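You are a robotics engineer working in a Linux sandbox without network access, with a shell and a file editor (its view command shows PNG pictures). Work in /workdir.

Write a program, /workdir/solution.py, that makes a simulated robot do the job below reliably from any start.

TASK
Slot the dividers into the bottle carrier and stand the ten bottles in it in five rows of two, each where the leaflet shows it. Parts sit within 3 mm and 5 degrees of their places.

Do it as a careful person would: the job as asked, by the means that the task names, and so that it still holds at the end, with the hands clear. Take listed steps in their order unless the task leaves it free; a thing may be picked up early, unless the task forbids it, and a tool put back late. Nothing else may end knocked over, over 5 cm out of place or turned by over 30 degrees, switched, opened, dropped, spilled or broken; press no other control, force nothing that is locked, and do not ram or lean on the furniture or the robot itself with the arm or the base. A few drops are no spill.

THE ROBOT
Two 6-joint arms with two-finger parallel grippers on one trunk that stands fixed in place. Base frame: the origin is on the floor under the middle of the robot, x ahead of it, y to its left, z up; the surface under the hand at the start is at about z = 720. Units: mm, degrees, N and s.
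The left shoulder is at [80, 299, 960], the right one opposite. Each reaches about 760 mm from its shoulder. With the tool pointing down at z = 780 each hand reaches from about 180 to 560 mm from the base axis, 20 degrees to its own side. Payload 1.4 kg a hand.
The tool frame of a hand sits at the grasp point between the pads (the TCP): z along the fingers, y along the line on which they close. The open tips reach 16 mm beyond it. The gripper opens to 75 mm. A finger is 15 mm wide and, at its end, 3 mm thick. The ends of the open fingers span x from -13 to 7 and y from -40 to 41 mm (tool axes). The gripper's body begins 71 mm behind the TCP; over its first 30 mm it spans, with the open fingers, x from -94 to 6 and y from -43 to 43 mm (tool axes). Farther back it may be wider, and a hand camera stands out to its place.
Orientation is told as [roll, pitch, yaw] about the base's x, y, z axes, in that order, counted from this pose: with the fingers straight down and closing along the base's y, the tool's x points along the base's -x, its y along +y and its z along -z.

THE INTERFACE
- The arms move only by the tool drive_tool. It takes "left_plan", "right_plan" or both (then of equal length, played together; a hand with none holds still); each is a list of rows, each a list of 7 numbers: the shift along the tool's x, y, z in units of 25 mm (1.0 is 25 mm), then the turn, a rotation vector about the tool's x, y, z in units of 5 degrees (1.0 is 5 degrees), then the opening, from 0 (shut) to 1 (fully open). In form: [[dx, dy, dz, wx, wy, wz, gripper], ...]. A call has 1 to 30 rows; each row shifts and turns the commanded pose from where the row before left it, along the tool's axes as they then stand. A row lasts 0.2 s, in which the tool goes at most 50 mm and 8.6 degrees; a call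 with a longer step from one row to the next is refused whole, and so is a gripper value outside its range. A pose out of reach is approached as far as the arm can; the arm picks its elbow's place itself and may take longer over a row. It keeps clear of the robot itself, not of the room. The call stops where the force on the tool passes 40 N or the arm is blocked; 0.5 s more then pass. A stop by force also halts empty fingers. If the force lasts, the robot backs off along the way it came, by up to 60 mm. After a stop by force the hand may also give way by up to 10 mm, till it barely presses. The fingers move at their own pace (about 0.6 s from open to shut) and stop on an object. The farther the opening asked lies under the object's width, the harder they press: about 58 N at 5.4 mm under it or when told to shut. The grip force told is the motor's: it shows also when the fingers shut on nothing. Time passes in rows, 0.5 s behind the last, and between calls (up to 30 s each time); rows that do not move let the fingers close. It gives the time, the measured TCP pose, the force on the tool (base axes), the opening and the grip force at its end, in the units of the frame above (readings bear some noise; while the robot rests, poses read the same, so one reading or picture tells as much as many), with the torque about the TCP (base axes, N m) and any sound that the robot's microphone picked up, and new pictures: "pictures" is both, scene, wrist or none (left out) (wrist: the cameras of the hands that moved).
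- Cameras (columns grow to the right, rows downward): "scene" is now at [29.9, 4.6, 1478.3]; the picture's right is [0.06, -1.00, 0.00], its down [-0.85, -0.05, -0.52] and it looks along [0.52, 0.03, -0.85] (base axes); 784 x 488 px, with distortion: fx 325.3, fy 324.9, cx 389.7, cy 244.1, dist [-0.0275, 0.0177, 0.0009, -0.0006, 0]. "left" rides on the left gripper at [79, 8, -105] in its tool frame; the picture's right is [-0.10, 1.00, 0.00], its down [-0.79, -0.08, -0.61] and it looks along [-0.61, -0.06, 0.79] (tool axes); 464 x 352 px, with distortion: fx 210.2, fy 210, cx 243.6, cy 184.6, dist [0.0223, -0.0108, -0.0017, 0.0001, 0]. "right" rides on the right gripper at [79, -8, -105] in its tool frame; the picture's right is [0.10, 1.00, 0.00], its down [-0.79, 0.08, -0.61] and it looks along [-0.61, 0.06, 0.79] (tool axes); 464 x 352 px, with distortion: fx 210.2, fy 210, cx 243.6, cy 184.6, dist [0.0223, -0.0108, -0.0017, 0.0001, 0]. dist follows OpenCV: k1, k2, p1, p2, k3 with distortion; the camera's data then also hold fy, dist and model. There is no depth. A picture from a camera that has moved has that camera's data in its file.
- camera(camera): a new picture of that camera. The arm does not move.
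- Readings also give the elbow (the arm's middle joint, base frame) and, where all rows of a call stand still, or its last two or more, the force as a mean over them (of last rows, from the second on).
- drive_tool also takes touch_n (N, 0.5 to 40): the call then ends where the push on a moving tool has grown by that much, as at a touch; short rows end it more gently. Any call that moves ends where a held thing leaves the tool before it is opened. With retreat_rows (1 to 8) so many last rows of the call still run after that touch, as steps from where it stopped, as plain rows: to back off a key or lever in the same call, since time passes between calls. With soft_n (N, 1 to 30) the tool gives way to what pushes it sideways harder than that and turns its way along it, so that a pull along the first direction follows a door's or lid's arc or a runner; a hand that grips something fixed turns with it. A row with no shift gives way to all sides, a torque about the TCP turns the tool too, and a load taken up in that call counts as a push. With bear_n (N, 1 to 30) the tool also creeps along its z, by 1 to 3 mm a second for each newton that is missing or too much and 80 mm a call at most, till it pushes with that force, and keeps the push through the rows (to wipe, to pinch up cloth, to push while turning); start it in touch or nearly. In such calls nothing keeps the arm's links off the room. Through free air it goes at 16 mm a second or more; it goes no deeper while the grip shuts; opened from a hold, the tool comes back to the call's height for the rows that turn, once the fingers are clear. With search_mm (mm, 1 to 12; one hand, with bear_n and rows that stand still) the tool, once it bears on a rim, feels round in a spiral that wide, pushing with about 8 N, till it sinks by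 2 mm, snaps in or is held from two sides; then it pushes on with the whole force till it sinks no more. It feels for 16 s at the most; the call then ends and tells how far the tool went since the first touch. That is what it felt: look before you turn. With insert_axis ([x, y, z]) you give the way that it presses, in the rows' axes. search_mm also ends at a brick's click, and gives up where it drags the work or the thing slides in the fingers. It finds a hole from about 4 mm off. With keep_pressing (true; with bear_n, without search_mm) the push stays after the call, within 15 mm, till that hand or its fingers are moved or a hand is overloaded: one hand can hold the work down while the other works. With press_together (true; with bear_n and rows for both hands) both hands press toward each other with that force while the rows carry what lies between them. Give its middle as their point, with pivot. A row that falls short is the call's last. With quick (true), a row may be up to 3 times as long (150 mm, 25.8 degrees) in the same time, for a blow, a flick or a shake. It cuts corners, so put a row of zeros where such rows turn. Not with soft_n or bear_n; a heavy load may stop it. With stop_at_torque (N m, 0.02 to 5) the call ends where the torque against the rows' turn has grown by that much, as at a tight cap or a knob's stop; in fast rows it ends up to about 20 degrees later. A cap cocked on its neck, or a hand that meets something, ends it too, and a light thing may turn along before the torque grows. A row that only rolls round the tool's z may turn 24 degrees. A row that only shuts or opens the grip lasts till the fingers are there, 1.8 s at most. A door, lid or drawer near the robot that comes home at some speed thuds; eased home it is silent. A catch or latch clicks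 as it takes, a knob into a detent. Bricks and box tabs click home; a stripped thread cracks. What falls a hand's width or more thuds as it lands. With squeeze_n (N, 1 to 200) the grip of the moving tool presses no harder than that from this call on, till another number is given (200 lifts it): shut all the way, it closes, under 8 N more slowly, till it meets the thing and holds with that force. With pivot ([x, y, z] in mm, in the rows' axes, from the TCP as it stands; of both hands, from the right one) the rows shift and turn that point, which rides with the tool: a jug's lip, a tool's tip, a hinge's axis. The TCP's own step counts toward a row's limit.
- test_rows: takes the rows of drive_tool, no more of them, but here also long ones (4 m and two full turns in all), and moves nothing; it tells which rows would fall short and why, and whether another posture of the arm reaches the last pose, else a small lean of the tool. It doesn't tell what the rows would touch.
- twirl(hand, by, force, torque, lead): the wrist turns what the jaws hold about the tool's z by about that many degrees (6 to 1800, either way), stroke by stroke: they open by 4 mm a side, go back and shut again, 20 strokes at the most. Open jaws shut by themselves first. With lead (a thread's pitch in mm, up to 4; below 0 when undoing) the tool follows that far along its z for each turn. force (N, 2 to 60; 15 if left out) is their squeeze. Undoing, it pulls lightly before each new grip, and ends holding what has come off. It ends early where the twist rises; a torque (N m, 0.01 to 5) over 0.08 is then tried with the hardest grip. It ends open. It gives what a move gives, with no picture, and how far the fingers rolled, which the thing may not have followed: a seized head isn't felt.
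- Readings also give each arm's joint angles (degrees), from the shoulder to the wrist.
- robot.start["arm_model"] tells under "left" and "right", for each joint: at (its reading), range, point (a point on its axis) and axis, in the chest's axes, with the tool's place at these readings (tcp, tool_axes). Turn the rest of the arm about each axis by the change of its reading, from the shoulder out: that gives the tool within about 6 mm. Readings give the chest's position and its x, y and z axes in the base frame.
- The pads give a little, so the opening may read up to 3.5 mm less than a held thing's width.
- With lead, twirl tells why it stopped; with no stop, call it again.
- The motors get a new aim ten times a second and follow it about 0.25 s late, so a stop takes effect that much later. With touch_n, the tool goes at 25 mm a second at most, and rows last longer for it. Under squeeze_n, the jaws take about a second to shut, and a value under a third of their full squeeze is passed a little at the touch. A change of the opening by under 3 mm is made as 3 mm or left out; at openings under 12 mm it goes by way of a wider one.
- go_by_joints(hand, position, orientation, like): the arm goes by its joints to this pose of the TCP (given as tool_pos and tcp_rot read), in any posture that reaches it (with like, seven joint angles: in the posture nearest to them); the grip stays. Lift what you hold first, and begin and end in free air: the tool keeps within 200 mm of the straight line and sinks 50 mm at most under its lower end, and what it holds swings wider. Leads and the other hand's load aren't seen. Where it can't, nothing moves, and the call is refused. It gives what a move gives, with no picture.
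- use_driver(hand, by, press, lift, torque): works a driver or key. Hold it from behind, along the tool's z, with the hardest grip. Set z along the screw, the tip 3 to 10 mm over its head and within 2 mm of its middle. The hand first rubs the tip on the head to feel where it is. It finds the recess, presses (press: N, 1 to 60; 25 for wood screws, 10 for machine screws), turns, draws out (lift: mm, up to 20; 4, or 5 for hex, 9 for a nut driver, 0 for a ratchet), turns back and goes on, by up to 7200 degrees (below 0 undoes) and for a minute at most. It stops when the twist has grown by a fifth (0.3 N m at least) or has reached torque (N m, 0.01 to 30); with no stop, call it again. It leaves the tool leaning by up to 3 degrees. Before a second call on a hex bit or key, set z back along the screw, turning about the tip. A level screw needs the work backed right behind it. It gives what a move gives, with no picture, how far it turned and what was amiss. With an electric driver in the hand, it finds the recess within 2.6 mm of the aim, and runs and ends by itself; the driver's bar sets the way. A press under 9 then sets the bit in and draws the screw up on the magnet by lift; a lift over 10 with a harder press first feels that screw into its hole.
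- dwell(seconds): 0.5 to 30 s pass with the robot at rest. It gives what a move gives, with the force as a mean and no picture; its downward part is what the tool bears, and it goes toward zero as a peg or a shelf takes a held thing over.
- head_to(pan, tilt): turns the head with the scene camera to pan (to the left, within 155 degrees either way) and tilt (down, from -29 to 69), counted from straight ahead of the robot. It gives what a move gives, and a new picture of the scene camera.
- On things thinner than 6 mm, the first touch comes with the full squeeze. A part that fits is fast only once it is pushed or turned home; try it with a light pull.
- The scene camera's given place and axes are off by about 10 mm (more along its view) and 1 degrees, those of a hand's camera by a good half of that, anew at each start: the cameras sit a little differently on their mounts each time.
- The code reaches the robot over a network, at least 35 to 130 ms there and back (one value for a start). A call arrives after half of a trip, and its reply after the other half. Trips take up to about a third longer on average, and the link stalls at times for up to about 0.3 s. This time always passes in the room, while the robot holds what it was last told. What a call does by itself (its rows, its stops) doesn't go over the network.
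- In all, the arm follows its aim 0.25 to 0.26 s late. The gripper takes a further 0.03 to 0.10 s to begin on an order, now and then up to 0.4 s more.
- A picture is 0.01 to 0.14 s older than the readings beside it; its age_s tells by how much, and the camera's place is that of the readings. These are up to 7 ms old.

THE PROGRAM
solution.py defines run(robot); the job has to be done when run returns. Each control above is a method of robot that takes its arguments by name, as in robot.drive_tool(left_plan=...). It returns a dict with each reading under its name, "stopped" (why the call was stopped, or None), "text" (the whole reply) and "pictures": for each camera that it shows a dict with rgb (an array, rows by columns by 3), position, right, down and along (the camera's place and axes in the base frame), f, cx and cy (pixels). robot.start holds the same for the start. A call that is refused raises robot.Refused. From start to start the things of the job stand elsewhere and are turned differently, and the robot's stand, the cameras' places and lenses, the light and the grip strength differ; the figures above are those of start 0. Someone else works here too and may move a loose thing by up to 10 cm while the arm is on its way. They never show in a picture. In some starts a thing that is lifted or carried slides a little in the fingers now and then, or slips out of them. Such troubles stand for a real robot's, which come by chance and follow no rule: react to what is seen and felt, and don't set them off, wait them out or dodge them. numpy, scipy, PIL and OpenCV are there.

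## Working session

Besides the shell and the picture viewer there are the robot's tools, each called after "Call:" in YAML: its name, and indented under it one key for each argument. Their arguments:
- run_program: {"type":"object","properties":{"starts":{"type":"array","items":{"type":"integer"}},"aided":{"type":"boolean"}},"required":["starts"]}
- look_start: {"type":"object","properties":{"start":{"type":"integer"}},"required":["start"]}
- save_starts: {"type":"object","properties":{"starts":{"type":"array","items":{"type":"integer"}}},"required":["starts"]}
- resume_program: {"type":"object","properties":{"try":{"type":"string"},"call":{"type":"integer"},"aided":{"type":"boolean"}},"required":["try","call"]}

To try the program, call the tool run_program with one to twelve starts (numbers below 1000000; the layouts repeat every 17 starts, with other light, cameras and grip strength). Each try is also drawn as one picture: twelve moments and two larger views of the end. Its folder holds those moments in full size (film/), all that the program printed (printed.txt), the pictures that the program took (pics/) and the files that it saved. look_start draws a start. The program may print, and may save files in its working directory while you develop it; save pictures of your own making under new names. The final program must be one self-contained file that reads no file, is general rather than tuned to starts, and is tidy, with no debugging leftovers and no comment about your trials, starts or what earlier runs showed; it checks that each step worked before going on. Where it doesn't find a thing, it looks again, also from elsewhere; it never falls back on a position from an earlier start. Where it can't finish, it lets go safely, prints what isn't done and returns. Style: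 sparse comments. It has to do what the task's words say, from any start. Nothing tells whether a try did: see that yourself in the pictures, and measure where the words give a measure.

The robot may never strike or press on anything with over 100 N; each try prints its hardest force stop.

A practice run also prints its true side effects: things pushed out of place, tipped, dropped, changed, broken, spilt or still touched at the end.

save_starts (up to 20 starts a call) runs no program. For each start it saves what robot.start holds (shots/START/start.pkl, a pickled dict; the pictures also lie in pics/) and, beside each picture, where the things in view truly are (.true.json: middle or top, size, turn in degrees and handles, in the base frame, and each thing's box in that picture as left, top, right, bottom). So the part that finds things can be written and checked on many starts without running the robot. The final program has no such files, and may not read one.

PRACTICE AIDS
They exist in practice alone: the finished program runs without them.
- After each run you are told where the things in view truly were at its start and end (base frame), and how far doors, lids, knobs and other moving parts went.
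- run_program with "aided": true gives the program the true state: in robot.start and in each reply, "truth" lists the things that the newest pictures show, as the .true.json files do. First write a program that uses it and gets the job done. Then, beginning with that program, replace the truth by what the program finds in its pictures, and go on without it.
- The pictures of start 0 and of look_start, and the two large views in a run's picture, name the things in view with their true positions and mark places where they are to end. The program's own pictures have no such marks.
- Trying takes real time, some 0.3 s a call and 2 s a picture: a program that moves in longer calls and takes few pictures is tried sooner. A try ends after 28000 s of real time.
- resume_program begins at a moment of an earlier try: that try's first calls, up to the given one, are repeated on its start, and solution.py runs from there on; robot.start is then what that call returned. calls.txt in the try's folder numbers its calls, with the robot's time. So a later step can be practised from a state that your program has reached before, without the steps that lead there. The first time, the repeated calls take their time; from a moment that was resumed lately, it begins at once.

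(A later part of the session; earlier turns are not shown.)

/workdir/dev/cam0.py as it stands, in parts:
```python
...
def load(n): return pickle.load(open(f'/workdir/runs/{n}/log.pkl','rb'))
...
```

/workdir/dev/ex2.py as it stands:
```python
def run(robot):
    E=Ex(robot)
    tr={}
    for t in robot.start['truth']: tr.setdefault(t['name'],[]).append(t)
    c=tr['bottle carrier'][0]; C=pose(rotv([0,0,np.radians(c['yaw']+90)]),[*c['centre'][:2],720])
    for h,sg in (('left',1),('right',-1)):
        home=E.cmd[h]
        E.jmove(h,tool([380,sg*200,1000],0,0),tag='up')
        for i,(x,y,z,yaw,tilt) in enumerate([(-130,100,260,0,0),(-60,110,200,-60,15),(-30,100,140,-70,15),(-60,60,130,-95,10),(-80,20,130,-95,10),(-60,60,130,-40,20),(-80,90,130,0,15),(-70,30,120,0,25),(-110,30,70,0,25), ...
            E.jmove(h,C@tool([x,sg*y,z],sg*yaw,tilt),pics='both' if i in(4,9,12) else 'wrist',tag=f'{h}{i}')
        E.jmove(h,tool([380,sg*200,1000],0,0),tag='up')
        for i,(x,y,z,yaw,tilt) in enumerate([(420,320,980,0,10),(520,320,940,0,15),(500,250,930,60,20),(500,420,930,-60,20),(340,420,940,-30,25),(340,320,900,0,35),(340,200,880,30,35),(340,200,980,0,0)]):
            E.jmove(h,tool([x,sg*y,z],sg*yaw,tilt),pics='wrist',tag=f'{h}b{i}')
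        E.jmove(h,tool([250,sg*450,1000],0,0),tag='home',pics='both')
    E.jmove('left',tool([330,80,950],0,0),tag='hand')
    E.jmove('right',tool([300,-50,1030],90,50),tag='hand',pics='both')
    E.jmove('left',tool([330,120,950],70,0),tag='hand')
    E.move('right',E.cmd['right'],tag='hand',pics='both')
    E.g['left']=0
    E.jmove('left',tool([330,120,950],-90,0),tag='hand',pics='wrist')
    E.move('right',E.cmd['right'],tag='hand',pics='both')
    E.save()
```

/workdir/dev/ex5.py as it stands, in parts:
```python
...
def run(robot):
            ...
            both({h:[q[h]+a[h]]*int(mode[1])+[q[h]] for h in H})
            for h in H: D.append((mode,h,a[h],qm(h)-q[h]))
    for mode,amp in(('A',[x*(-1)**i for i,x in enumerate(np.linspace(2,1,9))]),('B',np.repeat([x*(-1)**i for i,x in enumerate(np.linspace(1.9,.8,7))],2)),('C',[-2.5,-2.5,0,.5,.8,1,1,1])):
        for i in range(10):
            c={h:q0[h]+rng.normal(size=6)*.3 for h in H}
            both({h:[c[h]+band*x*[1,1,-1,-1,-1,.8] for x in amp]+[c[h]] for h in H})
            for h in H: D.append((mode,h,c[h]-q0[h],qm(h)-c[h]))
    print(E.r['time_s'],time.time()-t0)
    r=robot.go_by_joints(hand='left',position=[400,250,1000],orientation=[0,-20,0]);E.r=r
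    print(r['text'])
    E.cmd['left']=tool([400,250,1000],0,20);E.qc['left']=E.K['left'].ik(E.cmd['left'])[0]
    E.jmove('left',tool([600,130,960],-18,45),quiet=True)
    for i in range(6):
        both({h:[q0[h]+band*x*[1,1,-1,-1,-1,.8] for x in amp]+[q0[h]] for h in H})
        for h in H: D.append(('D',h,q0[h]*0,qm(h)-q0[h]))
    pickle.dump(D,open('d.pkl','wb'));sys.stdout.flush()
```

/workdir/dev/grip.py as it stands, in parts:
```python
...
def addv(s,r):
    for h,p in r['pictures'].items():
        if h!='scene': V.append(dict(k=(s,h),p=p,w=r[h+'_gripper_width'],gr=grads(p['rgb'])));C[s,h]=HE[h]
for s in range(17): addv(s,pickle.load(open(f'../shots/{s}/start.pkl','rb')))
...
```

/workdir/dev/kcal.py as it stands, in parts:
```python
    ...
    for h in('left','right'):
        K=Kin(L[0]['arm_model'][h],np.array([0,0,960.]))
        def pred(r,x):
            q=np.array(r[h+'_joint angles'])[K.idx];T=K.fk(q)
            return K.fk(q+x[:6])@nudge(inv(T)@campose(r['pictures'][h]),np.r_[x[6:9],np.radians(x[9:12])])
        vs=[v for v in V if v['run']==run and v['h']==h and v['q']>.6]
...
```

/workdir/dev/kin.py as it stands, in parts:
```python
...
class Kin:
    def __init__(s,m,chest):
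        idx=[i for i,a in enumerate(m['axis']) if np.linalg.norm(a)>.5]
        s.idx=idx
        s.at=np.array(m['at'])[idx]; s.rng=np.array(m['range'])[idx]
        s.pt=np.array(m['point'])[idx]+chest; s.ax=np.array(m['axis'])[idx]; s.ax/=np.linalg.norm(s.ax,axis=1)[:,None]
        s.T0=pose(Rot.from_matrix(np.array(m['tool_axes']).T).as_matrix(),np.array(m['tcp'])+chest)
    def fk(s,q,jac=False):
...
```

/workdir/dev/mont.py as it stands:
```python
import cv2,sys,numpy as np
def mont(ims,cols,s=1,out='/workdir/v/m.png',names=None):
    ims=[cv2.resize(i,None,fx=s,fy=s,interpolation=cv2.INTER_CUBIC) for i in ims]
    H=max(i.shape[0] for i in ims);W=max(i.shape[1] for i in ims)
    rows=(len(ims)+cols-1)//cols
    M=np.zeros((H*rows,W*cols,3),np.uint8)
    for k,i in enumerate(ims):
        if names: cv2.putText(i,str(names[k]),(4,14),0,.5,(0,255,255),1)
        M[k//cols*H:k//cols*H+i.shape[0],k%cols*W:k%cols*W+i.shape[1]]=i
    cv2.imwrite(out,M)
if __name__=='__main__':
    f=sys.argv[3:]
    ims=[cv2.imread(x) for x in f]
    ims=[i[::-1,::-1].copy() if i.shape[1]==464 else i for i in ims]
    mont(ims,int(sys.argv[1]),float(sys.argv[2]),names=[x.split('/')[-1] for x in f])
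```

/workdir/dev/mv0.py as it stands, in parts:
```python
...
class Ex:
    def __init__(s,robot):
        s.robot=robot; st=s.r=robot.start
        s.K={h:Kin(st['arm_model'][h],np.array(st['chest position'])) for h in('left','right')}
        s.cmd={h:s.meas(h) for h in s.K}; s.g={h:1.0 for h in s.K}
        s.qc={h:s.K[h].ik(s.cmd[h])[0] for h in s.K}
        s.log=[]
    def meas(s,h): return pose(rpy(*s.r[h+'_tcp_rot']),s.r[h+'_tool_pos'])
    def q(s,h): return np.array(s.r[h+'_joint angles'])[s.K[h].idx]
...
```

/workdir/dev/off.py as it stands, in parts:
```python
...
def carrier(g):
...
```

View /workdir/v/m.png

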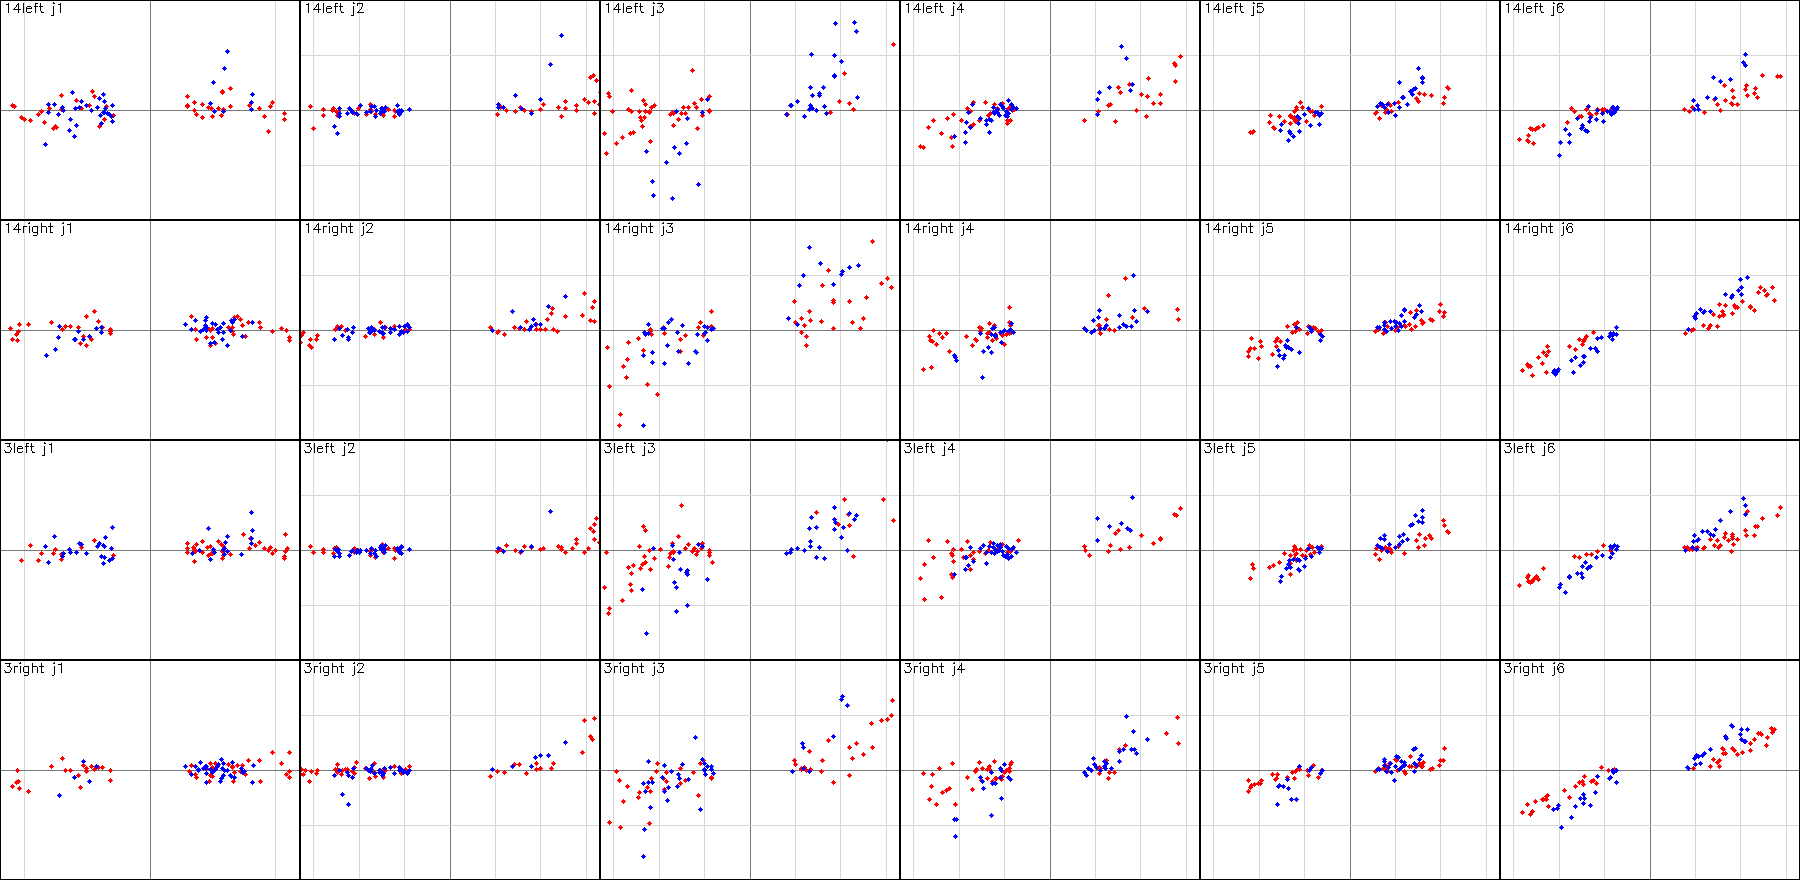

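```bash
mkdir -p /workdir/src; cd /workdir/src; df -h /workdir | tail -1; cat > a_geo.py <<'E'
"""Slots the dividers into the bottle carrier and stands the ten bottles in it as the leaflet shows.

One Kalman filter holds the cameras' mounts, the arms' joint errors and the pose of every thing.
It is fed by matching the things' model edges in the pictures. Units: mm, degrees, N.
"""
from functools import cached_property
from itertools import product

import cv2
import numpy as np
from scipy.spatial import ConvexHull
from scipy.spatial.transform import Rotation

TABLE = 720.0
DEG = np.pi / 180
UP = np.array([0.0, 0.0, 1.0])
norm = np.linalg.norm


# ---------------------------------------------------------------- geometry

def turn(vector):
    vector = np.asarray(vector, float)
    return Rotation.from_rotvec(vector.reshape(-1, 3) * DEG).as_matrix().reshape(vector.shape + (3,))


def turn_of(R):
    return Rotation.from_matrix(R.reshape(-1, 3, 3)).as_rotvec().reshape(R.shape[:-1]) / DEG


def pose(R=np.eye(3), p=(0, 0, 0)):
    p = np.asarray(p, float)
    T = np.zeros(np.broadcast_shapes(R.shape[:-2], p.shape[:-1]) + (4, 4))
    T[..., :3, :3], T[..., :3, 3], T[..., 3, 3] = R, p, 1
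    return T


def shift(x=0.0, y=0.0, z=0.0):
    return pose(p=(x, y, z))


def spin(yaw):
    return pose(turn(np.multiply.outer(yaw, UP)))


def tool(p, yaw=0.0, tilt=0.0):
    """Tool pose whose fingers lean from straight down toward the heading yaw."""
    return pose(turn([0, 0, yaw]) @ turn([0, 180 - tilt, 0]), p)


def inv(T):
    return np.linalg.inv(T)


def apply(T, points):
    return np.asarray(points, float) @ np.swapaxes(T[..., :3, :3], -1, -2) + (
        T[:3, 3] if T.ndim == 2 else T[..., None, :3, 3])


def unit(v):
    return v / np.maximum(norm(v, axis=-1, keepdims=True), 1e-9)


def twists(axes, points):
    """Columns of (speed at the origin, spin) for one degree about each axis through its point."""
    return np.hstack([np.cross(points, axes), axes]).T * DEG


def box(x, y, z):
    return np.array(list(product(x, y, z)), float)


def prism(radius, z0, z1, x=0.0):
    a = np.arange(12) * 30 * DEG
    return np.array([(x + 1.02 * radius * np.cos(t), 1.02 * radius * np.sin(t), z) for z in (z0, z1) for t in a])


def solids_of(hulls):
    """Convex solids as rows of 14 planes; a plane is negative on its inner side."""
    return np.array([np.resize(np.unique(ConvexHull(h).equations.round(5), axis=0), (14, 4)) for h in hulls])


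def skin_of(hulls, step):
    """Points spread along the edges of convex solids."""
    points = []
    for h in hulls:
        pairs = {tuple(sorted(p)) for s in ConvexHull(h).simplices for p in (s[:2], s[1:], s[::2])}
        points += [np.linspace(h[i], h[j], int(norm(h[i] - h[j]) / step) + 2) for i, j in sorted(pairs)]
    points = np.vstack(hulls + points)
    return points[np.unique((points / (0.7 * step)).round(), axis=0, return_index=True)[1]]


def heights(solids, points):
    flat = solids.reshape(-1, 4).astype(np.float32)
    return (flat[:, :3] @ points.T.astype(np.float32) + flat[:, 3:]).reshape(len(solids), 14, len(points))


def hidden(solids, eye, points, grow):
    """Which points lie behind one of the solids, grown by that much, as seen from the eye."""
    a, b = heights(solids, points) - grow, heights(solids, eye[None]) - grow
    t = a / np.where(a == b, 1e-9, a - b)
    enter = np.where(a > 0, np.where(b > 0, 2, t), 0).max(1)
    leave = np.where((a <= 0) & (b > 0), t, 1).min(1)
    return (enter < leave).any(0)
E
cat > b_models.py <<'E'


# ---------------------------------------------------------------- shapes

class Shape:
    """Edges are rows of: start, end, direction of the brighter side."""
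    round = False

    def __init__(self, hulls, edges=(), colour=None, paint=()):
        self.solids, self.skin = solids_of(hulls), skin_of(hulls, 22)
        self.height = self.skin[:, 2].max()
        self.lines = np.array([list(e) + [(0, 0, 0)] * (5 - len(e)) for e in edges], float)
        self.colour, self.paint = colour, np.array(paint, float)

    def edges(self, eye):
        """An edge that comes with its two faces' normals counts only where it is an outline."""
        facing = ((eye - self.lines[:, :1]) * self.lines[:, 3:]).sum(2)
        return self.lines[facing.prod(1) <= 0, :3]

    def hides(self, eye, points):
        return hidden(self.solids, eye, points, -0.3)

    def painted(self, eye):
        return self.paint[~self.hides(eye, self.paint)]


class Bottle(Shape):
    round = True

    def __init__(self, profile, grips, colour):
        self.profile = np.array([(0, 0)] + profile + [(0, profile[-1][1] + 0.01)], float)
        r, z = self.profile.T
        self.radius, self.grips = r.max(), grips
        self.shoulder = z[r > self.radius - 3].max()
        hulls = [prism(self.radius, 0, min(self.shoulder + 3, z[-1]))]
        if z[-1] > self.shoulder + 3:
            hulls.append(prism(r[z > self.shoulder + 2].max(), self.shoulder, z[-1]))
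        super().__init__(hulls, colour=colour)

    def radius_at(self, z):
        return np.interp(z, self.profile[:, 1], self.profile[:, 0])

    def edges(self, eye):
        def ring(rz, a):
            return np.stack([rz[:, 0] * np.cos(a), rz[:, 0] * np.sin(a), rz[:, 1]], 1)

        p, far, toward = self.profile, norm(eye[:2]) + 1e-6, np.arctan2(eye[1], eye[0])
        dr, dz = np.diff(p, axis=0).T
        limit = (p[:-1, 0] + dr / np.maximum(dz, 1e-6) * (eye[2] - p[:-1, 1])) / far
        side = np.flatnonzero(abs(limit) < 1)
        half = np.arccos(limit[side])
        lines = [(ring(p[side], toward + s * half), ring(p[side + 1], toward + s * half)) for s in (-1, 1)]
        a = np.arange(48) * 7.5 * DEG
        seen = np.cos(a) > limit[:, None]
        rim = (seen[:-1] != seen[1:]) & (dr[:-1] * dz[1:] > dz[:-1] * dr[1:])[:, None]
        if p[-2, 0] > 10:
            rim[-1] |= seen[-1]
        i, k = np.nonzero(rim)
        lines.append([ring(p[i + 1], toward + a[k] + s * 3.75 * DEG) for s in (-1, 1)])
        return np.vstack([np.stack([u, v, 0 * u], 1) for u, v in lines])

    def hides(self, eye, points):
        ray = points[:, None] + unit(eye - points)[:, None] * np.arange(3, 150, 4.0)[:, None]
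        return (norm(ray[..., :2], axis=2) < self.radius_at(ray[..., 2]) - 0.3).any(1)

    def painted(self, eye):
        a, z = np.meshgrid(np.arctan2(eye[1], eye[0]) + np.linspace(-0.8, 0.8, 4), np.linspace(15, self.shoulder - 6, 8))
        r = self.radius_at(z)
        return np.stack([r * np.cos(a), r * np.sin(a), z], 2).reshape(-1, 3)


FLOOR, WALL = 7.0, 67.7
GROOVES = (91.5, 30.5, -30.5, -91.5)
ANY = (0, 0, 0)
WOOD = ((0.45, -0.5, 0.0), (0.2, 0.25, 0.6))


def carrier_shape():
    """x points away from the labelled wall, y along the carrier."""
    edges = [((-70, -21, 13.4), (-70, 21, 13.4), UP), ((-70, -21, 60.7), (-70, 21, 60.7), -UP)]
    hulls = [box((-70, 70), (-160, 160), (0, FLOOR)), box((-3.8, 3.8), (-160, 160), (0, 37))]
    stops = (153,) + GROOVES + (-153,)
    for s in (-1, 1):
        x, y = np.array([s, 0, 0]), np.array([0, s, 0])
        hulls += [box((59.8 * s, 70 * s), (-160, 160), (0, WALL)), box((-70, 70), (150 * s, 160 * s), (0, 59.7)),
                  box((-70, 70), (151.3 * s, 158.7 * s), (84.7, 100.7))]
        edges += [((70 * s, -147, WALL), (70 * s, 147, WALL), -x), ((3.8 * s, -147, 37), (3.8 * s, 147, 37), -x),
                  ((70 * s, -157, 0), (70 * s, 157, 0)), ((-67, 160 * s, 0), (67, 160 * s, 0)),
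                  ((-70, 23.5 * s, 15), (-70, 23.5 * s, 59), -y)]
        edges += [((59.8 * s, a - 8, WALL), (59.8 * s, b + 8, WALL), x) for a, b in zip(stops, stops[1:])]
        for t in (-1, 1):
            face, bar = (155 + 5 * t) * s, (155 + 3.7 * t) * s
            hulls.append(box((43 * t, 70 * t), (150 * s, 160 * s), (0, 85)))
            edges += [((-65, bar, 100.7), (65, bar, 100.7), ANY, t * y, UP),
                      ((-40, bar, 84.7), (40, bar, 84.7), ANY, t * y, -UP), ((-40, face, 59.7), (40, face, 59.7)),
                      ((-43, face, 63), (-43, face, 80)), ((43, face, 63), (43, face, 80)),
                      ((70 * t, 160 * s, 3), (70 * t, 160 * s, 81), ANY, (t, 0, 0), y),
                      ((70 * t, 150 * s, 70), (70 * t, 150 * s, 83), ANY, (t, 0, 0), -y)]
            edges += [((59.8 * s, g + 2.9 * t, 14), (59.8 * s, g + 2.9 * t, 60), (0, t, 0)) for g in GROOVES]
    return Shape(hulls, edges, WOOD, box((-65, 65), (-122, -61, 0, 61, 122), (WALL,)))


def divider_shape():
    """x points along the divider, whose origin is the middle of its foot."""
    edges = []
    for s in (-1, 1):
        y = 2.7 * s
        edges += [((-57, y, 72), (57, y, 72), (0, -s, 0)), ((62.5 * s, -1, 71.5), (62.5 * s, 1, 71.5), ANY, (s, 0, 0), UP)]
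        for t in (-1, 1):
            edges += [((63 * t, y, 8), (63 * t, y, 66), ANY, (t, 0, 0), (0, s, 0)), ((10 * t, y, 0), (56 * t, y, 0)),
                      ((5.3 * t, y, 6), (5.3 * t, y, 28), ANY, (-t, 0, 0), (0, s, 0))]
    paint = np.vstack([box((-48, -24, 0, 24, 48), (-2.6, 2.6), (42, 60)), box((-48, -24, 0, 24, 48), (0,), (72,))])
    return Shape([box((-63.2, 63.2), (-2.6, 2.6), (0, 72))], edges, WOOD, paint)


CARRIER, DIVIDER = carrier_shape(), divider_shape()

# Profile as (radius, height), heights to grip at, colour as mean and spread of (log R/G, log B/G, log brightness).
WAISTED = [(22, 0), (25.5, 4), (25.5, 28), (21.5, 68), (24.7, 96), (17, 122), (19, 124), (19, 149)]
FLASK = [(20.5, 0), (23.5, 3), (23.5, 151)]
C0 = ((0, 0, 0), (1, 1, 1))
BOTTLES = {
    "black": Bottle([(22, 0), (26, 4), (26, 42), (24.3, 48), (24.3, 66), (26, 72), (26, 92), (18.5, 114), (18.5, 136),
                     (11.5, 136.1), (11.5, 155)], (124,), C0),
    "pink": Bottle([(21, 0), (26, 5), (26, 92), (24.5, 95), (24.5, 119), (18.5, 119.1), (17, 126), (11, 133), (4, 136)],
                   (108,), C0),
    "green": Bottle(WAISTED, (136,), C0),
    "blue": Bottle([(21, 0), (25, 4), (25, 98), (24.7, 116), (13, 116.1), (12.7, 128), (9, 136), (3, 139)], (104,), C0),
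    "coral": Bottle(FLASK, (138,), C0),
    "lilac": Bottle(WAISTED, (136,), C0),
    "purple": Bottle(FLASK, (138,), C0),
    "white": Bottle([(21, 0), (24.5, 4), (24.5, 120), (24, 150)], (137,), C0),
    "yellow": Bottle([(21, 0), (25, 4), (25, 97), (21.5, 104), (21.5, 122)], (112,), C0),
    "grey": Bottle([(21, 0), (24.5, 4), (24.5, 102), (25.5, 103), (25.5, 126)], (114,), C0),
}

# The leaflet's steps: the bottles of each pair of cells, at the back and at the labelled wall.
LEAFLET = (("black", "pink"), ("green", "blue"), ("coral", "lilac"), ("purple", "white"), ("yellow", "grey"))
CELLS = {name: shift(x, 122 - 61 * i, FLOOR) for i, pair in enumerate(LEAFLET) for name, x in zip(pair, (32, -32))}
SLOTS = [shift(0, y, FLOOR) for y in GROOVES]

# Outlines of the left hand's shut fingers as its camera sees them: finger, start, end.
FINGER_EDGES = np.array([
    (-1, 6.02, -2.21, 12.78, 6.11, -6.91, -13.61), (-1, 6.54, -6.59, -13.27, 6.35, -23.74, -53.66),
    (-1, 6.13, -23.97, -53.61, 4.58, -25.31, -61.58), (-1, 0.62, -24.46, -61.11, -45.72, -24.76, -60.82),
    (-1, -58.16, -2.81, -42.8, -10.19, 0.33, 10.54), (-1, -9.28, -0.31, 13.47, -0.47, -0.15, 16.38),
    (1, 5.95, 6.96, -14.25, 6.03, 2.19, 11.8), (1, 5.93, 22.22, -49.63, 6.39, 7.03, -14.37),
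    (1, 3.49, 23.92, -70.18, 3.44, 23.98, -55.5), (1, -40.31, 24.92, -67.6, -1.45, 24.8, -67.75),
    (1, -8.55, -1.02, 10.35, -51.39, 1.7, -36.75), (1, 6.04, -11.97, -63.13, 6.11, -32.77, -63.2),
    (1, 0.65, -0.61, 15.28, -8.08, -0.74, 10.96)])
FINGER_TIP = np.vstack([box((6, -10), (0, 2.5), (15.5,)), box((6, -33), (0, 7), (-14,))])
FINGER_ROOT = np.vstack([box((6, -33), (0, 7), (-14,)), box((6, -70), (0, 24.5), (-53, -68))])
HAND_BODY = [box((-94, 6), (-48, 48), (-62, -101)), prism(32, -101, -200, -44)]
HAND_CAMERA = [box((-15, 80), (-12, 12), (-114, -136)), box((78, 110), (-22, 22), (-106, -141))]
LINK = solids_of([prism(45, -30, 290)])


def hand_hulls(width):
    fingers = [(part + (0, width / 2, 0)) * (1, s, 1) for s in (-1, 1) for part in (FINGER_TIP, FINGER_ROOT)]
    return fingers + HAND_BODY + HAND_CAMERA
E
cat > c_vision.py <<'E'


# ---------------------------------------------------------------- seeing

class View:
    """One picture and the frame of the camera that took it."""

    def __init__(self, picture, camera):
        self.picture, self.camera, self.rgb = picture, camera, np.asarray(picture["rgb"])
        self.size = np.array(self.rgb.shape[1::-1])

    @cached_property
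    def gradients(self):
        image = 60 * np.log(cv2.GaussianBlur(self.rgb.astype(np.float32), (0, 0), 0.6) + 25)
        image = image @ np.float32([[0.33, 0.9, 0.45], [0.34, -0.9, 0.45], [0.33, 0, -0.9]])
        return cv2.Scharr(image, -1, 1, 0) / 32, cv2.Scharr(image, -1, 0, 1) / 32

    @cached_property
    def colours(self):
        image = np.log(cv2.GaussianBlur(self.rgb.astype(np.float32), (0, 0), 0.8) + 12)
        r, g, b = np.moveaxis(image, 2, 0)
        return np.dstack([r - g, b - g, image.max(2) - np.log(140)])

    @cached_property
    def edge_maps(self):
        """For each of twelve directions, how near a pixel lies to an edge across that direction."""
        gx, gy = (cv2.GaussianBlur(g, (0, 0), 0.7) for g in self.gradients)
        maps = []
        for a in np.arange(12) * 15 * DEG:
            c, s = float(np.cos(a)), float(np.sin(a))
            across, along = norm(gx * c + gy * s, axis=2), norm(gy * c - gx * s, axis=2)
            sides = [cv2.warpAffine(across, np.float32([[1, 0, k * c], [0, 1, k * s]]), across.shape[::-1]) for k in (-1, 1)]
            ridge = edge_strength(across, along) * (across >= np.maximum(*sides))
            maps.append(cv2.GaussianBlur(cv2.dilate(ridge, np.ones((3, 3))), (0, 0), 0.9))
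        return np.array(maps)

    def project(self, points):
        p, local = self.picture, apply(inv(self.camera.pose), points)
        depth = np.maximum(local[..., 2], 1)
        x, y = local[..., 0] / depth, local[..., 1] / depth
        r = np.minimum(x * x + y * y, 3)
        k1, k2, p1, p2, k3 = p.get("dist", (0,) * 5)
        s = 1 + r * (k1 + r * (k2 + r * k3))
        u, v = np.clip(x, -2, 2), np.clip(y, -2, 2)
        return np.stack([p["f"] * (x * s + 2 * p1 * u * v + p2 * (r + 2 * u * u)) + p["cx"],
                         p.get("fy", p["f"]) * (y * s + 2 * p2 * u * v + p1 * (r + 2 * v * v)) + p["cy"]], -1)

    def inside(self, uv):
        return ((uv > 3) & (uv < self.size - 4)).all(-1)

    def pixels(self, uv):
        uv = np.clip(uv + 0.5, 0, self.size - 1).astype(int)
        return uv[..., 1], uv[..., 0]

    def likeness(self, uv, colour):
        off = (self.colours[self.pixels(uv)] - colour[0]) / colour[1]
        return 1 / (1 + ((off ** 2).sum(-1) / 9) ** 2)

    def spread(self, lines, eye, step):
        """Points about step pixels apart on the edges, with their tangents and brighter sides."""
        a, b, bright = np.moveaxis(lines, 1, 0)
        ends = np.r_[0, np.cumsum(norm(unit(a - eye) - unit(b - eye), axis=1) * self.picture["f"] / step + 1e-9)]
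        at = np.interp(np.arange(0.5, ends[-1]), ends, np.arange(len(ends)))
        i = at.astype(int)
        return a[i] + (b - a)[i] * (at - i)[:, None], unit(b - a)[i], bright[i]

    def trace(self, points, tangents, bright):
        """Pixels, normals and polarities of edge points, and their motion along the normal for a twist."""
        uv = self.project(points)
        slope = (self.project(points[:, None] + 0.01 * np.eye(3)) - uv[:, None]) * 100
        t = unit((slope * tangents[:, :, None]).sum(1))
        normals = np.stack([t[:, 1], -t[:, 0]], 1)
        d = (slope * normals[:, None]).sum(2)
        return uv, normals, np.sign((d * bright).sum(1)), np.hstack([d, np.cross(points, d)])

    def candidates(self, uv, normals, polarity, reach):
        """Offsets and strengths of the clearest edges along each normal."""
        s = np.arange(-reach - 0.5, reach + 0.51, 0.5)
        n, t = normals[:, None], normals[:, None, ::-1] * (-1, 1)
        grids = [(uv[:, None] + s[:, None] * n + o * t).astype(np.float32) for o in (-1.5, 0, 1.5)]
        gx, gy = (sum(cv2.remap(g, m, None, cv2.INTER_CUBIC) for m in grids) / 3 for g in self.gradients)
        signed = gx * n[..., :1] + gy * n[..., 1:]
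        across, along = norm(signed, axis=2), norm(gx * t[..., :1] + gy * t[..., 1:], axis=2)
        a, b, c = across[:, :-2], across[:, 1:-1], across[:, 2:]
        peak = (b > a) & (b >= c) & (signed[:, 1:-1, 0] * polarity[:, None] >= 0)
        strength = peak * edge_strength(b, along[:, 1:-1])
        offset = peak * (s[1:-1] + 0.25 * (a - c) / np.minimum(a - 2 * b + c, -1e-6))
        best = np.argsort(-strength, 1)[:, :3 + min(reach // 6, 4)]
        return np.take_along_axis(offset, best, 1), np.take_along_axis(strength, best, 1)


def edge_strength(across, along):
    e = np.maximum(across - 1.5 * along, 0) ** 2
    return e / (e + 4)


def assign(expected, offsets, strengths, sigma):
    """Soft choice among edge candidates: offset, weight and log likelihood of each point."""
    w = strengths * np.exp(-0.5 * np.minimum(((offsets - expected[..., None]) / sigma) ** 2, 60))
    total = w.sum(-1)
    return (w * offsets).sum(-1) / (total + 1e-12), total / (total + 0.15), np.log1p(total / 0.15)


def best_match(A, offsets, strengths, weight, wide):
    """The likeliest motion A z of the edge points, for z drawn from a unit normal."""
    A, offsets, strengths, weight = (np.float32(v) for v in (A, offsets, strengths, weight))
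    z = np.float32(np.random.default_rng(0).normal(size=(300 if wide > 8 else 60 if wide else 1, A.shape[1])))
    z[0] = 0
    sigmas = (4, 3, 3) * (wide > 8) + (2, 2, 1.5) * (wide > 0) + (1.3, 1, 0.8, 0.7, 0.7)
    for i, sigma in enumerate(sigmas):
        m, w, gain = assign(z @ A.T, offsets, strengths, sigma)
        keep = np.argsort(0.5 * (z * z).sum(1) - gain @ weight)[:max(6, int(len(z) * (0.6 if i else 1)))]
        w = w[keep] * weight / sigma ** 2
        z = np.linalg.solve((A.T * w[:, None]) @ A + np.eye(len(A.T), dtype="f"), ((w * m[keep]) @ A)[..., None])[..., 0]
    return A @ z[0]


class Frame:
    """An uncertain pose relative to a parent; its errors are mm and degrees in its own axes."""

    def __init__(self, belief, local, parent=None):
        self.belief, self.local, self.parent = belief, local, parent
        self.slot = belief.add(self, 6)

    @property
    def pose(self):
        return self.parent.pose @ self.local if self.parent else self.local

    @property
    def at(self):
        return self.pose[:3, 3]

    def correct(self, error):
        self.local = self.local @ pose(turn(error[3:]), error[:3])

    def motion(self):
        M = self.parent.motion() if self.parent else np.zeros((6, len(self.belief.cov)))
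        R = self.pose[:3, :3]
        M[:, self.slot] = np.hstack([np.vstack([R, 0 * R]), twists(R.T, self.at)])
        return M

    def loosen(self, spread, axes=None, anew=False):
        """Adds doubt, given along the frame's own axes or those of another pose."""
        R = np.eye(3) if axes is None else self.pose[:3, :3].T @ axes[:3, :3]
        self.belief.loosen(self.slot, np.kron(np.eye(2), R) * spread, anew)

    def put(self, T, parent, spread, axes=np.eye(4)):
        self.parent, self.local = parent, inv(parent.pose) @ T if parent else T
        self.loosen(spread, axes, anew=True)


class Thing(Frame):
    def __init__(self, belief, name, shape):
        super().__init__(belief, np.eye(4))
        self.name, self.shape, self.known = name, shape, False

    def solids(self):
        return self.shape.solids @ inv(self.pose)


class Belief:
    """The Kalman filter over all frames."""

    def __init__(self):
        self.frames, self.cov, self.things, self.arms = [], np.zeros((0, 0)), [], []

    def add(self, frame, size):
        self.frames.append(frame)
        self.cov = np.pad(self.cov, (0, size))
        return slice(len(self.cov) - size, len(self.cov))

    def loosen(self, slot, root, anew=False):
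        if anew:
            self.cov[slot] = self.cov[:, slot] = 0
        self.cov[slot, slot] += root @ root.T

    def save(self):
        return [f.local for f in self.frames], self.cov.copy()

    def restore(self, saved, error=None):
        self.cov = saved[1].copy()
        for frame, local in zip(self.frames, saved[0]):
            frame.local = local
            if error is not None:
                frame.correct(error[frame.slot])

    def screens(self, thing, view):
        """Solids that may hide the thing in that view."""
        return np.vstack([t.solids() for t in self.things if t.known and t is not thing] +
                         [a.solids()[:6 if a.camera is view.camera else None] for a in self.arms])

    def outline(self, shape, T, view, screens, step=4):
        eye = apply(inv(T), view.camera.at)
        local, tangents, bright = view.spread(shape.edges(eye), eye, step)
        points = apply(T, local)
        ok = view.inside(view.project(points))
        ok[ok] = ~shape.hides(eye, local[ok]) & ~hidden(screens, view.camera.at, points[ok], 2)
        return points[ok], tangents[ok] @ T[:3, :3].T, bright[ok] @ T[:3, :3].T

    def match(self, frame, views, trace, wide=True):
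        """Iterated update from the edges that trace(view) expects. Gives their number and the share that was found."""
        saved, error = self.save(), np.zeros(len(self.cov))
        for attempt in range(4):
            parts = [(v, *trace(v)) for v in views]
            parts = [p for p in parts if len(p[1]) >= 6]
            if not parts:
                self.restore(saved)
                return 0, 0.0
            J = np.vstack([d @ (frame.motion() - v.camera.motion()) for v, _, _, _, d in parts])
            weight = np.concatenate([np.full(len(p[1]), min(0.5, 40 / len(p[1]))) for p in parts])
            used = np.flatnonzero(abs(J).max(0) > 1e-9)
            values, vectors = np.linalg.eigh(self.cov[np.ix_(used, used)])
            U, s, _ = np.linalg.svd(J[:, used] @ vectors * np.sqrt(abs(values)), full_matrices=False)
            A = (U * s)[:, :14]
            doubt = np.percentile(norm(A, axis=1), 80) if wide and not attempt else 0
            doubt *= doubt > 1
            found = [v.candidates(uv, n, sign, int(min(4 + 2.5 * doubt, 50))) for v, uv, n, sign, _ in parts]
            offsets, strengths = (np.vstack(c) for c in zip(*found))
            moved = best_match(A, offsets, strengths, weight, float(doubt))
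            m, w, _ = assign(moved, offsets, strengths, 0.7)
            JW = J.T * (w * weight / 0.5 ** 2)
            cov = np.linalg.solve(np.eye(len(error)) + self.cov @ (JW @ J), self.cov)
            error = cov @ (JW @ (m + J @ error))
            self.restore(saved, error)
            if abs(moved).max() < 1.5:
                break
        self.cov = (cov + cov.T) / 2
        return len(w), float(np.average(w, weights=weight))

    def colour_share(self, thing, views, screens):
        likeness = []
        for view in views:
            points = apply(thing.pose, thing.shape.painted(apply(inv(thing.pose), view.camera.at)))
            uv = view.project(points)
            ok = view.inside(uv) & ~hidden(screens[view], view.camera.at, points, 2)
            likeness += list(view.likeness(uv[ok], thing.shape.colour))
        return np.mean(likeness) if len(likeness) > 3 else 0.7

    def fit(self, thing, views, need=0.42):
        """Updates the thing if the pictures show it about where it is believed to be.

        Gives the quality of the match, or None if too little of the thing is in sight."""
        saved, screens = self.save(), {v: self.screens(thing, v) for v in views}
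        count, share = self.match(thing, views, lambda v: v.trace(*self.outline(thing.shape, thing.pose, v, screens[v])))
        quality = share * min(1.0, 0.3 + self.colour_share(thing, views, screens))
        if count < 15 or quality < need:
            self.restore(saved)
        return quality if count >= 15 else None
E
cat > d_arm.py <<'E'


# ---------------------------------------------------------------- arms

class Chain:
    """Kinematics of one arm; all methods take batches."""

    def __init__(self, model, chest):
        self.used = np.flatnonzero(norm(model["axis"], axis=1) > 0.5)
        self.zero, self.range = (np.array(model[k], float)[self.used] for k in ("at", "range"))
        self.points = apply(chest, model["point"])[self.used]
        self.axes = unit(np.array(model["axis"])[self.used]) @ chest[:3, :3].T
        self.tool = chest @ pose(turn(turn_of(np.array(model["tool_axes"]).T)), model["tcp"])
        self.cross = np.cross(np.eye(3), self.axes[:, None])

    def forward(self, q):
        """Tool pose, and the axis and a point of each joint."""
        a = ((q - self.zero) * DEG)[..., None, None]
        R = np.eye(3) + np.sin(a) * self.cross + (1 - np.cos(a)) * (self.cross @ self.cross)
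        T = pose(R, self.points - (R @ self.points[..., None])[..., 0])
        for j in range(1, 6):
            T[..., j, :, :] = T[..., j - 1, :, :] @ T[..., j, :, :]
        axes, points = ((T[..., :3, :3] @ v[..., None])[..., 0] for v in (self.axes, self.points))
        return T[..., 5, :, :] @ self.tool, axes, points + T[..., :3, 3]

    def jacobian(self, q, point=None):
        """Tool pose, and the mm and degrees by which a degree of each joint moves a point on the tool."""
        T, axes, points = self.forward(q)
        lever = (T[..., None, :3, 3] if point is None else point) - points
        return T, np.swapaxes(np.concatenate([np.cross(axes, lever) * DEG, axes], -1), -1, -2)

    def inverse(self, goal, q=(0, 20, 80, 40, 90, 0)):
        """Joint angles, and whether they meet the goal."""
        q = np.zeros(goal.shape[:-2] + (6,)) + q
        scale = np.array([1, 1, 1, 4, 4, 4])
        for _ in range(25):
            T, J = self.jacobian(q)
            e = scale * np.concatenate([goal[..., :3, 3] - T[..., :3, 3],
                                        turn_of(goal[..., :3, :3] @ np.swapaxes(T[..., :3, :3], -1, -2))], -1)
            if abs(e).max() < 0.01:
                break
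            Jt = np.swapaxes(J, -1, -2) * scale
            step = np.linalg.solve(Jt @ np.swapaxes(Jt, -1, -2) + 0.02 * np.eye(6), Jt @ e[..., None])[..., 0]
            step /= np.maximum(1, abs(step).max(-1, keepdims=True) / 20)
            q = np.clip(q + step, np.maximum(self.range[:, 0], (-999, -999, 15, -999, 0, -999)), self.range[:, 1])
        return q, norm(e, axis=-1) < 0.5


PLAY = np.array([0.25, 0.1, 0.12, 0.15, 0.2, 0.2])


class Arm:
    """An arm as a frame. Its true joint angles are the readings plus an offset, a sag and some play."""

    def __init__(self, belief, name, start):
        self.belief, self.name, self.side = belief, name, 1 if name == "left" else -1
        self.chain = Chain(start["arm_model"][name], shift(*start["chest position"]))
        self.slot, self.local = belief.add(self, 18), np.zeros((3, 6))
        self.local[1, 3] = 0.6
        belief.loosen(self.slot, np.diag(np.r_[1.2, 1.8, 1.8, 1.8, 1.5, 1.5, 0, 0.1, 0.1, 0.3, 0.3, 0.3, PLAY]))
        self.q = self.chain.zero
        self.read(start)
        self.camera = Frame(belief, inv(self.chain.forward(self.q)[0]) @ camera_pose(start["pictures"][name]), self)
        self.camera.loosen((6, 6, 7, 0.55, 0.55, 0.55))

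    def read(self, reply):
        R = Rotation.from_euler("xyz", reply[self.name + "_tcp_rot"], degrees=True).as_matrix() @ np.diag([-1, 1, -1])
        joints = np.array(reply[self.name + "_joint angles"])[self.chain.used]
        before, self.q = self.q, self.chain.inverse(pose(R, reply[self.name + "_tool_pos"]), joints)[0]
        self.width = reply[self.name + "_gripper_width"]
        self.cache = None
        moved = abs(self.q - before).max()
        if moved > 0.05:
            self.local = self.local * [[1], [1], [0]]
            first = self.slot.start
            self.belief.loosen(slice(first, first + 6), np.eye(6) * 0.012 * np.sqrt(moved))
            self.belief.loosen(slice(first + 12, first + 18), np.diag(PLAY), anew=True)

    def levers(self, q):
        """Lever of the hand's weight about each joint, in units of 100 mm."""
        T, axes, points = self.chain.forward(q)
        return -np.cross(axes, apply(T, [(-35, 0, -100)]) - points)[..., 2] / 100

    def slack(self, q):
        """True joint angles less the readings."""
        return self.local[0] + self.local[1] * self.levers(q) + self.local[2]

    def state(self):
        if self.cache is None or self.cache[0] is not self.local:
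            q = self.q + self.slack(self.q)
            self.cache = self.local, (q, *self.chain.forward(q), self.levers(self.q))
        return self.cache[1]

    @property
    def joints(self):
        return self.state()[0]

    @property
    def pose(self):
        return self.state()[1]

    def correct(self, error):
        self.local = self.local + error.reshape(3, 6)

    def motion(self):
        _, _, axes, points, levers = self.state()
        M, J = np.zeros((6, len(self.belief.cov))), twists(axes, points)
        M[:, self.slot] = np.hstack([J, J * levers, J])
        return M

    def solids(self, q=None):
        T, axes, points = self.state()[1:4] if q is None else self.chain.forward(q)
        parts = [hand_solids(round(self.width)) @ inv(T)]
        for j in (1, 2):
            z = unit(points[j + 1] - points[j])
            parts.append(LINK @ inv(pose(np.array([axes[j], np.cross(z, axes[j]), z]).T, points[j])))
        return np.vstack(parts)

    def trace_fingers(self, view):
        lines = (FINGER_EDGES[:, 1:].reshape(-1, 2, 3) + FINGER_EDGES[:, :1, None] * (0, self.width / 2, 0)) * (1, self.side, 1)
        lines = np.array([[0.9, 0.1], [0.1, 0.9], [0, 0]]) @ lines
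        points, tangents, bright = view.spread(lines, self.camera.local[:3, 3], 3)
        uv, normals, _, motion = view.trace(apply(self.pose, points), tangents @ self.pose[:3, :3].T, bright)
        return uv, normals, np.full(len(uv), -self.side), motion


@cache
def hand_solids(width):
    return solids_of(hand_hulls(width))


def camera_pose(picture):
    return pose(turn(turn_of(np.array([picture[k] for k in ("right", "down", "along")]).T)), picture["position"])
E
sed -i 's/from functools import cached_property/from functools import cache, cached_property/' a_geo.py
cat > ../dev/lib.py <<'E'
import glob,pickle,time,sys,os
os.environ.setdefault('OPENBLAS_NUM_THREADS','1')
for _f in sorted(glob.glob('/workdir/src/[a-y]_*.py')): exec(compile(open(_f).read(),_f,'exec'))
from mont import mont
np.set_printoptions(precision=2,suppress=True,linewidth=170)
def tpose(t): return pose(turn([0,0,t['yaw']+90]),[*t['centre'][:2],t['foot_top_z'][0]])
def overlay(B,v,s=2,things=None,hands=False):
    im=cv2.resize(np.ascontiguousarray(v.rgb[:,:,::-1]),None,fx=s,fy=s,interpolation=cv2.INTER_CUBIC)
    def dot(u,c): cv2.circle(im,tuple(np.int32(((np.clip(u,-999,2999)+.5)*s-.5)*16).tolist()),12,c,-1,cv2.LINE_AA,4)
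    for t in things or B.things:
        if not t.known: continue
        uv,n,pol,_=v.trace(*B.outline(t.shape,t.pose,v,B.screens(t,v)))
        if not len(uv): continue
        w=assign(np.zeros(len(uv)),*v.candidates(uv,n,pol,4),.7)[1]
        for u,k in zip(uv,w): dot(u,(0,255,0) if k>.5 else (0,0,255))
    if hands:
        for a in B.arms:
            for u in v.project(apply(a.pose,skin_of(hand_hulls(a.width)[:6 if a.camera is v.camera else None],12))): dot(u,(255,255,0))
    return im[::-1,::-1].copy() if v.camera.parent else im
E
cat > ../dev/t2.py <<'E'
from lib import *
def setup(st):
    B=Belief();B.arms=[Arm(B,h,st) for h in('left','right')]
    B.scene=Frame(B,camera_pose(st['pictures']['scene']));B.scene.loosen((8,8,14,.8,.8,.8))
    for t in st['truth']:
        n=t['name'];k=[b for b in BOTTLES if b in n]
        sh=CARRIER if n=='bottle carrier' else DIVIDER if n=='divider' else BOTTLES[k[0]] if k else None
        if sh is None: continue
        th=Thing(B,k[0] if k else n,sh);th.known=True;th.true=tpose(t);th.put(th.true,None,(.3,.3,.1,.1,.1,.3));B.things.append(th)
    for a in B.arms: print(B.match(a,[View(st['pictures'][a.name],a.camera)],a.trace_fingers))
    return B
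def views(B,r):
    c={a.name:a.camera for a in B.arms};c['scene']=B.scene
    return [View(p,c[k]) for k,p in r['pictures'].items()]
if __name__=='__main__':
  OUT=[]
  for run in sys.argv[1:]:
    L=pickle.load(open(f'../runs/{run}/log.pkl','rb'));B=setup(L[0]);ims=[];nm=[]
    for i,r in enumerate(L):
        if not r['pictures']: continue
        for a in B.arms: a.read(r)
        V=views(B,r);t0=time.time()
        q=[B.fit(t,V) for t in B.things]
        if run==sys.argv[-1]: print(r.get('tag'),' '.join('--' if x is None else '%2d'%(x*100) for x in q),'%.2f'%(time.time()-t0))
        for v,k in zip(V,r['pictures']):
            OUT.append(dict(run=run,i=i,k=k,cam=v.camera.pose,th=[(t.name,t.pose,B.screens(t,v)) for t,x in zip(B.things,q) if x and x>.42]))
            if r.get('tag') in('leftb4','rightb0','hand') and k!='scene': ims.append(overlay(B,v,1.4,hands=r['tag']=='hand'));nm.append(r['tag'])
    for a in B.arms: print(a.local[:2].ravel())
  pickle.dump(OUT,open('views.pkl','wb'))
  mont(ims,3,names=nm)
E
cd ../dev; python t2.py 004_start13 004_start14 004_start6
```

```text
/dev/vda        252G  1.7G   80G   3% /
(158, 0.8454549308414916)
(164, 0.7987890817816115)
[-0.25  1.74 -1.16  1.92  0.95  1.41  0.   -0.24  0.02  0.21 -0.03  0.  ]
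[-0.38 -0.35 -0.26  0.95  0.13  1.    0.    0.06  0.09  0.68  0.45  0.  ]
(150, 0.7882645545793213)
(143, 0.8014523235089769)
[-0.5   0.63 -0.43  1.11  0.25  1.63  0.   -0.09  0.03  0.28  0.22  0.  ]
[-0.61  5.14 -4.01  5.    0.12  2.72  0.   -0.45  0.02  0.55  0.6   0.  ]
(160, 0.8470205165860165)
(155, 0.8547686692380632)
None 71 67 71 75 72 61 66 78 78 71 57 77 74 59 72 0.26
left5 70 -- -- -- -- 66 -- -- 77 -- -- -- -- -- -- 0.07
left6 77 -- -- -- 63 -- -- -- -- -- -- -- -- -- -- 0.07
left7 77 -- -- -- -- -- -- 49 -- -- -- -- -- -- -- 0.06
left8 74 -- -- -- -- -- -- -- -- -- -- -- -- -- -- 0.06
left9 64  9  8  6  5 70 -- 77 83 -- 60 74 -- 41 74 0.13
left10 75 -- -- -- -- -- -- -- 74 -- -- 75 -- 72 -- 0.06
left11 77 79 79 81 75 -- -- -- -- 82 -- -- -- -- -- 0.07
left12 76 -- -- -- 60 73 65 77 83 77 60 79 73 -- 75 0.14
leftb0 72 72 72 76 81 -- 69 -- -- 65 -- -- 76 -- -- 0.07
leftb1 73 72 74 84 77 -- 80 -- -- 82 -- -- 78 -- -- 0.07
leftb2 66 77 82 82 74 -- 74 -- -- 78 -- -- 80 -- -- 0.06
leftb3 66 70 74 83 84 -- 77 -- -- 64 -- -- 79 -- -- 0.06
leftb4 62 -- 72 76 83 39 58 -- 76 78 -- -- 71 70 -- 0.07
leftb5 59 69 -- 64 -- -- 62 -- -- 73 -- -- 78 -- -- 0.06
leftb6 68 -- -- -- 64 -- 65 -- -- 75 -- -- 79 -- -- 0.06
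leftb7 74 -- -- -- 64 -- 76 65 -- 59 -- -- 79 -- -- 0.07
home 72 70 72 67 71 73 66 76 84 72 64 79 76 -- 76 0.14
right1 66 -- -- -- -- -- -- 71 -- 77 -- -- -- -- -- 0.07
right2 67 -- -- -- -- -- -- -- -- 78 -- -- -- -- -- 0.06
right3 69 -- -- -- -- -- -- -- -- -- -- -- -- -- -- 0.06
right5 69 42 67 71 74 -- -- -- -- -- -- -- -- -- -- 0.07
right6 78 -- -- -- -- -- -- 69 -- -- -- 66 -- -- -- 0.06
right7 78 -- -- -- -- -- -- 63 -- -- -- 73 -- -- -- 0.06
right8 73 -- -- -- -- -- -- 60 -- -- -- 58 -- -- -- 0.06
right9 58 77 74 66 65 68 78 25 -- 73 72 -- 78 74 73 0.13
right10 74 -- -- -- 69 -- -- 48 -- -- -- 51 -- -- -- 0.06
right11 76 -- -- -- -- 33 -- -- 61 -- -- -- -- -- -- 0.07
right12 74 77 75 71 72 -- 79 -- 64 72 10 77 77 -- -- 0.14
rightb0 70 -- -- -- -- 56 -- 73 83 -- 55 62 -- 76 72 0.07
rightb1 73 -- -- -- -- -- -- 74 -- -- 65 68 -- 78 71 0.06
rightb2 57 -- -- -- -- 58 -- 59 69 -- 68 77 -- 52 67 0.06
rightb3 58 -- -- -- -- 56 -- 79 68 -- 62 72 -- 70 73 0.08
rightb4 58 -- -- -- 49 63 -- 62 59 69 16 71 -- 38 61 0.09
rightb5 69 -- -- -- -- 57 -- 65 63 -- -- 70 -- -- 74 0.07
rightb6 64 -- -- -- -- 63 -- 47 70 -- -- 64 -- -- 54 0.06
rightb7 60 -- -- -- 71 56 -- 70 82 -- 67 65 -- 71 -- 0.07
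home 68 77 76 69 72 62 78 76 82 73 67 78 78 63 75 0.14
hand 72 43 62 64 63 74 72 -- 84 69 -- -- -- -- -- 0.12
hand 72 44 55 66 71 74 64 -- 84 70 -- -- 47 -- -- 0.12
hand 74 -- -- -- -- -- -- -- -- -- -- -- -- -- -- 0.05
hand 69 46 55 65 71 74 -- -- 84 71 -- -- 62 -- -- 0.12
[ 1.42  0.68 -0.55  0.84  3.45 -2.22  0.   -0.04  0.    0.58 -0.15  0.  ]
[-0.58  2.09 -1.96  2.98 -0.49 -2.13  0.   -0.14  0.1   0.63  0.36  0.  ]
```

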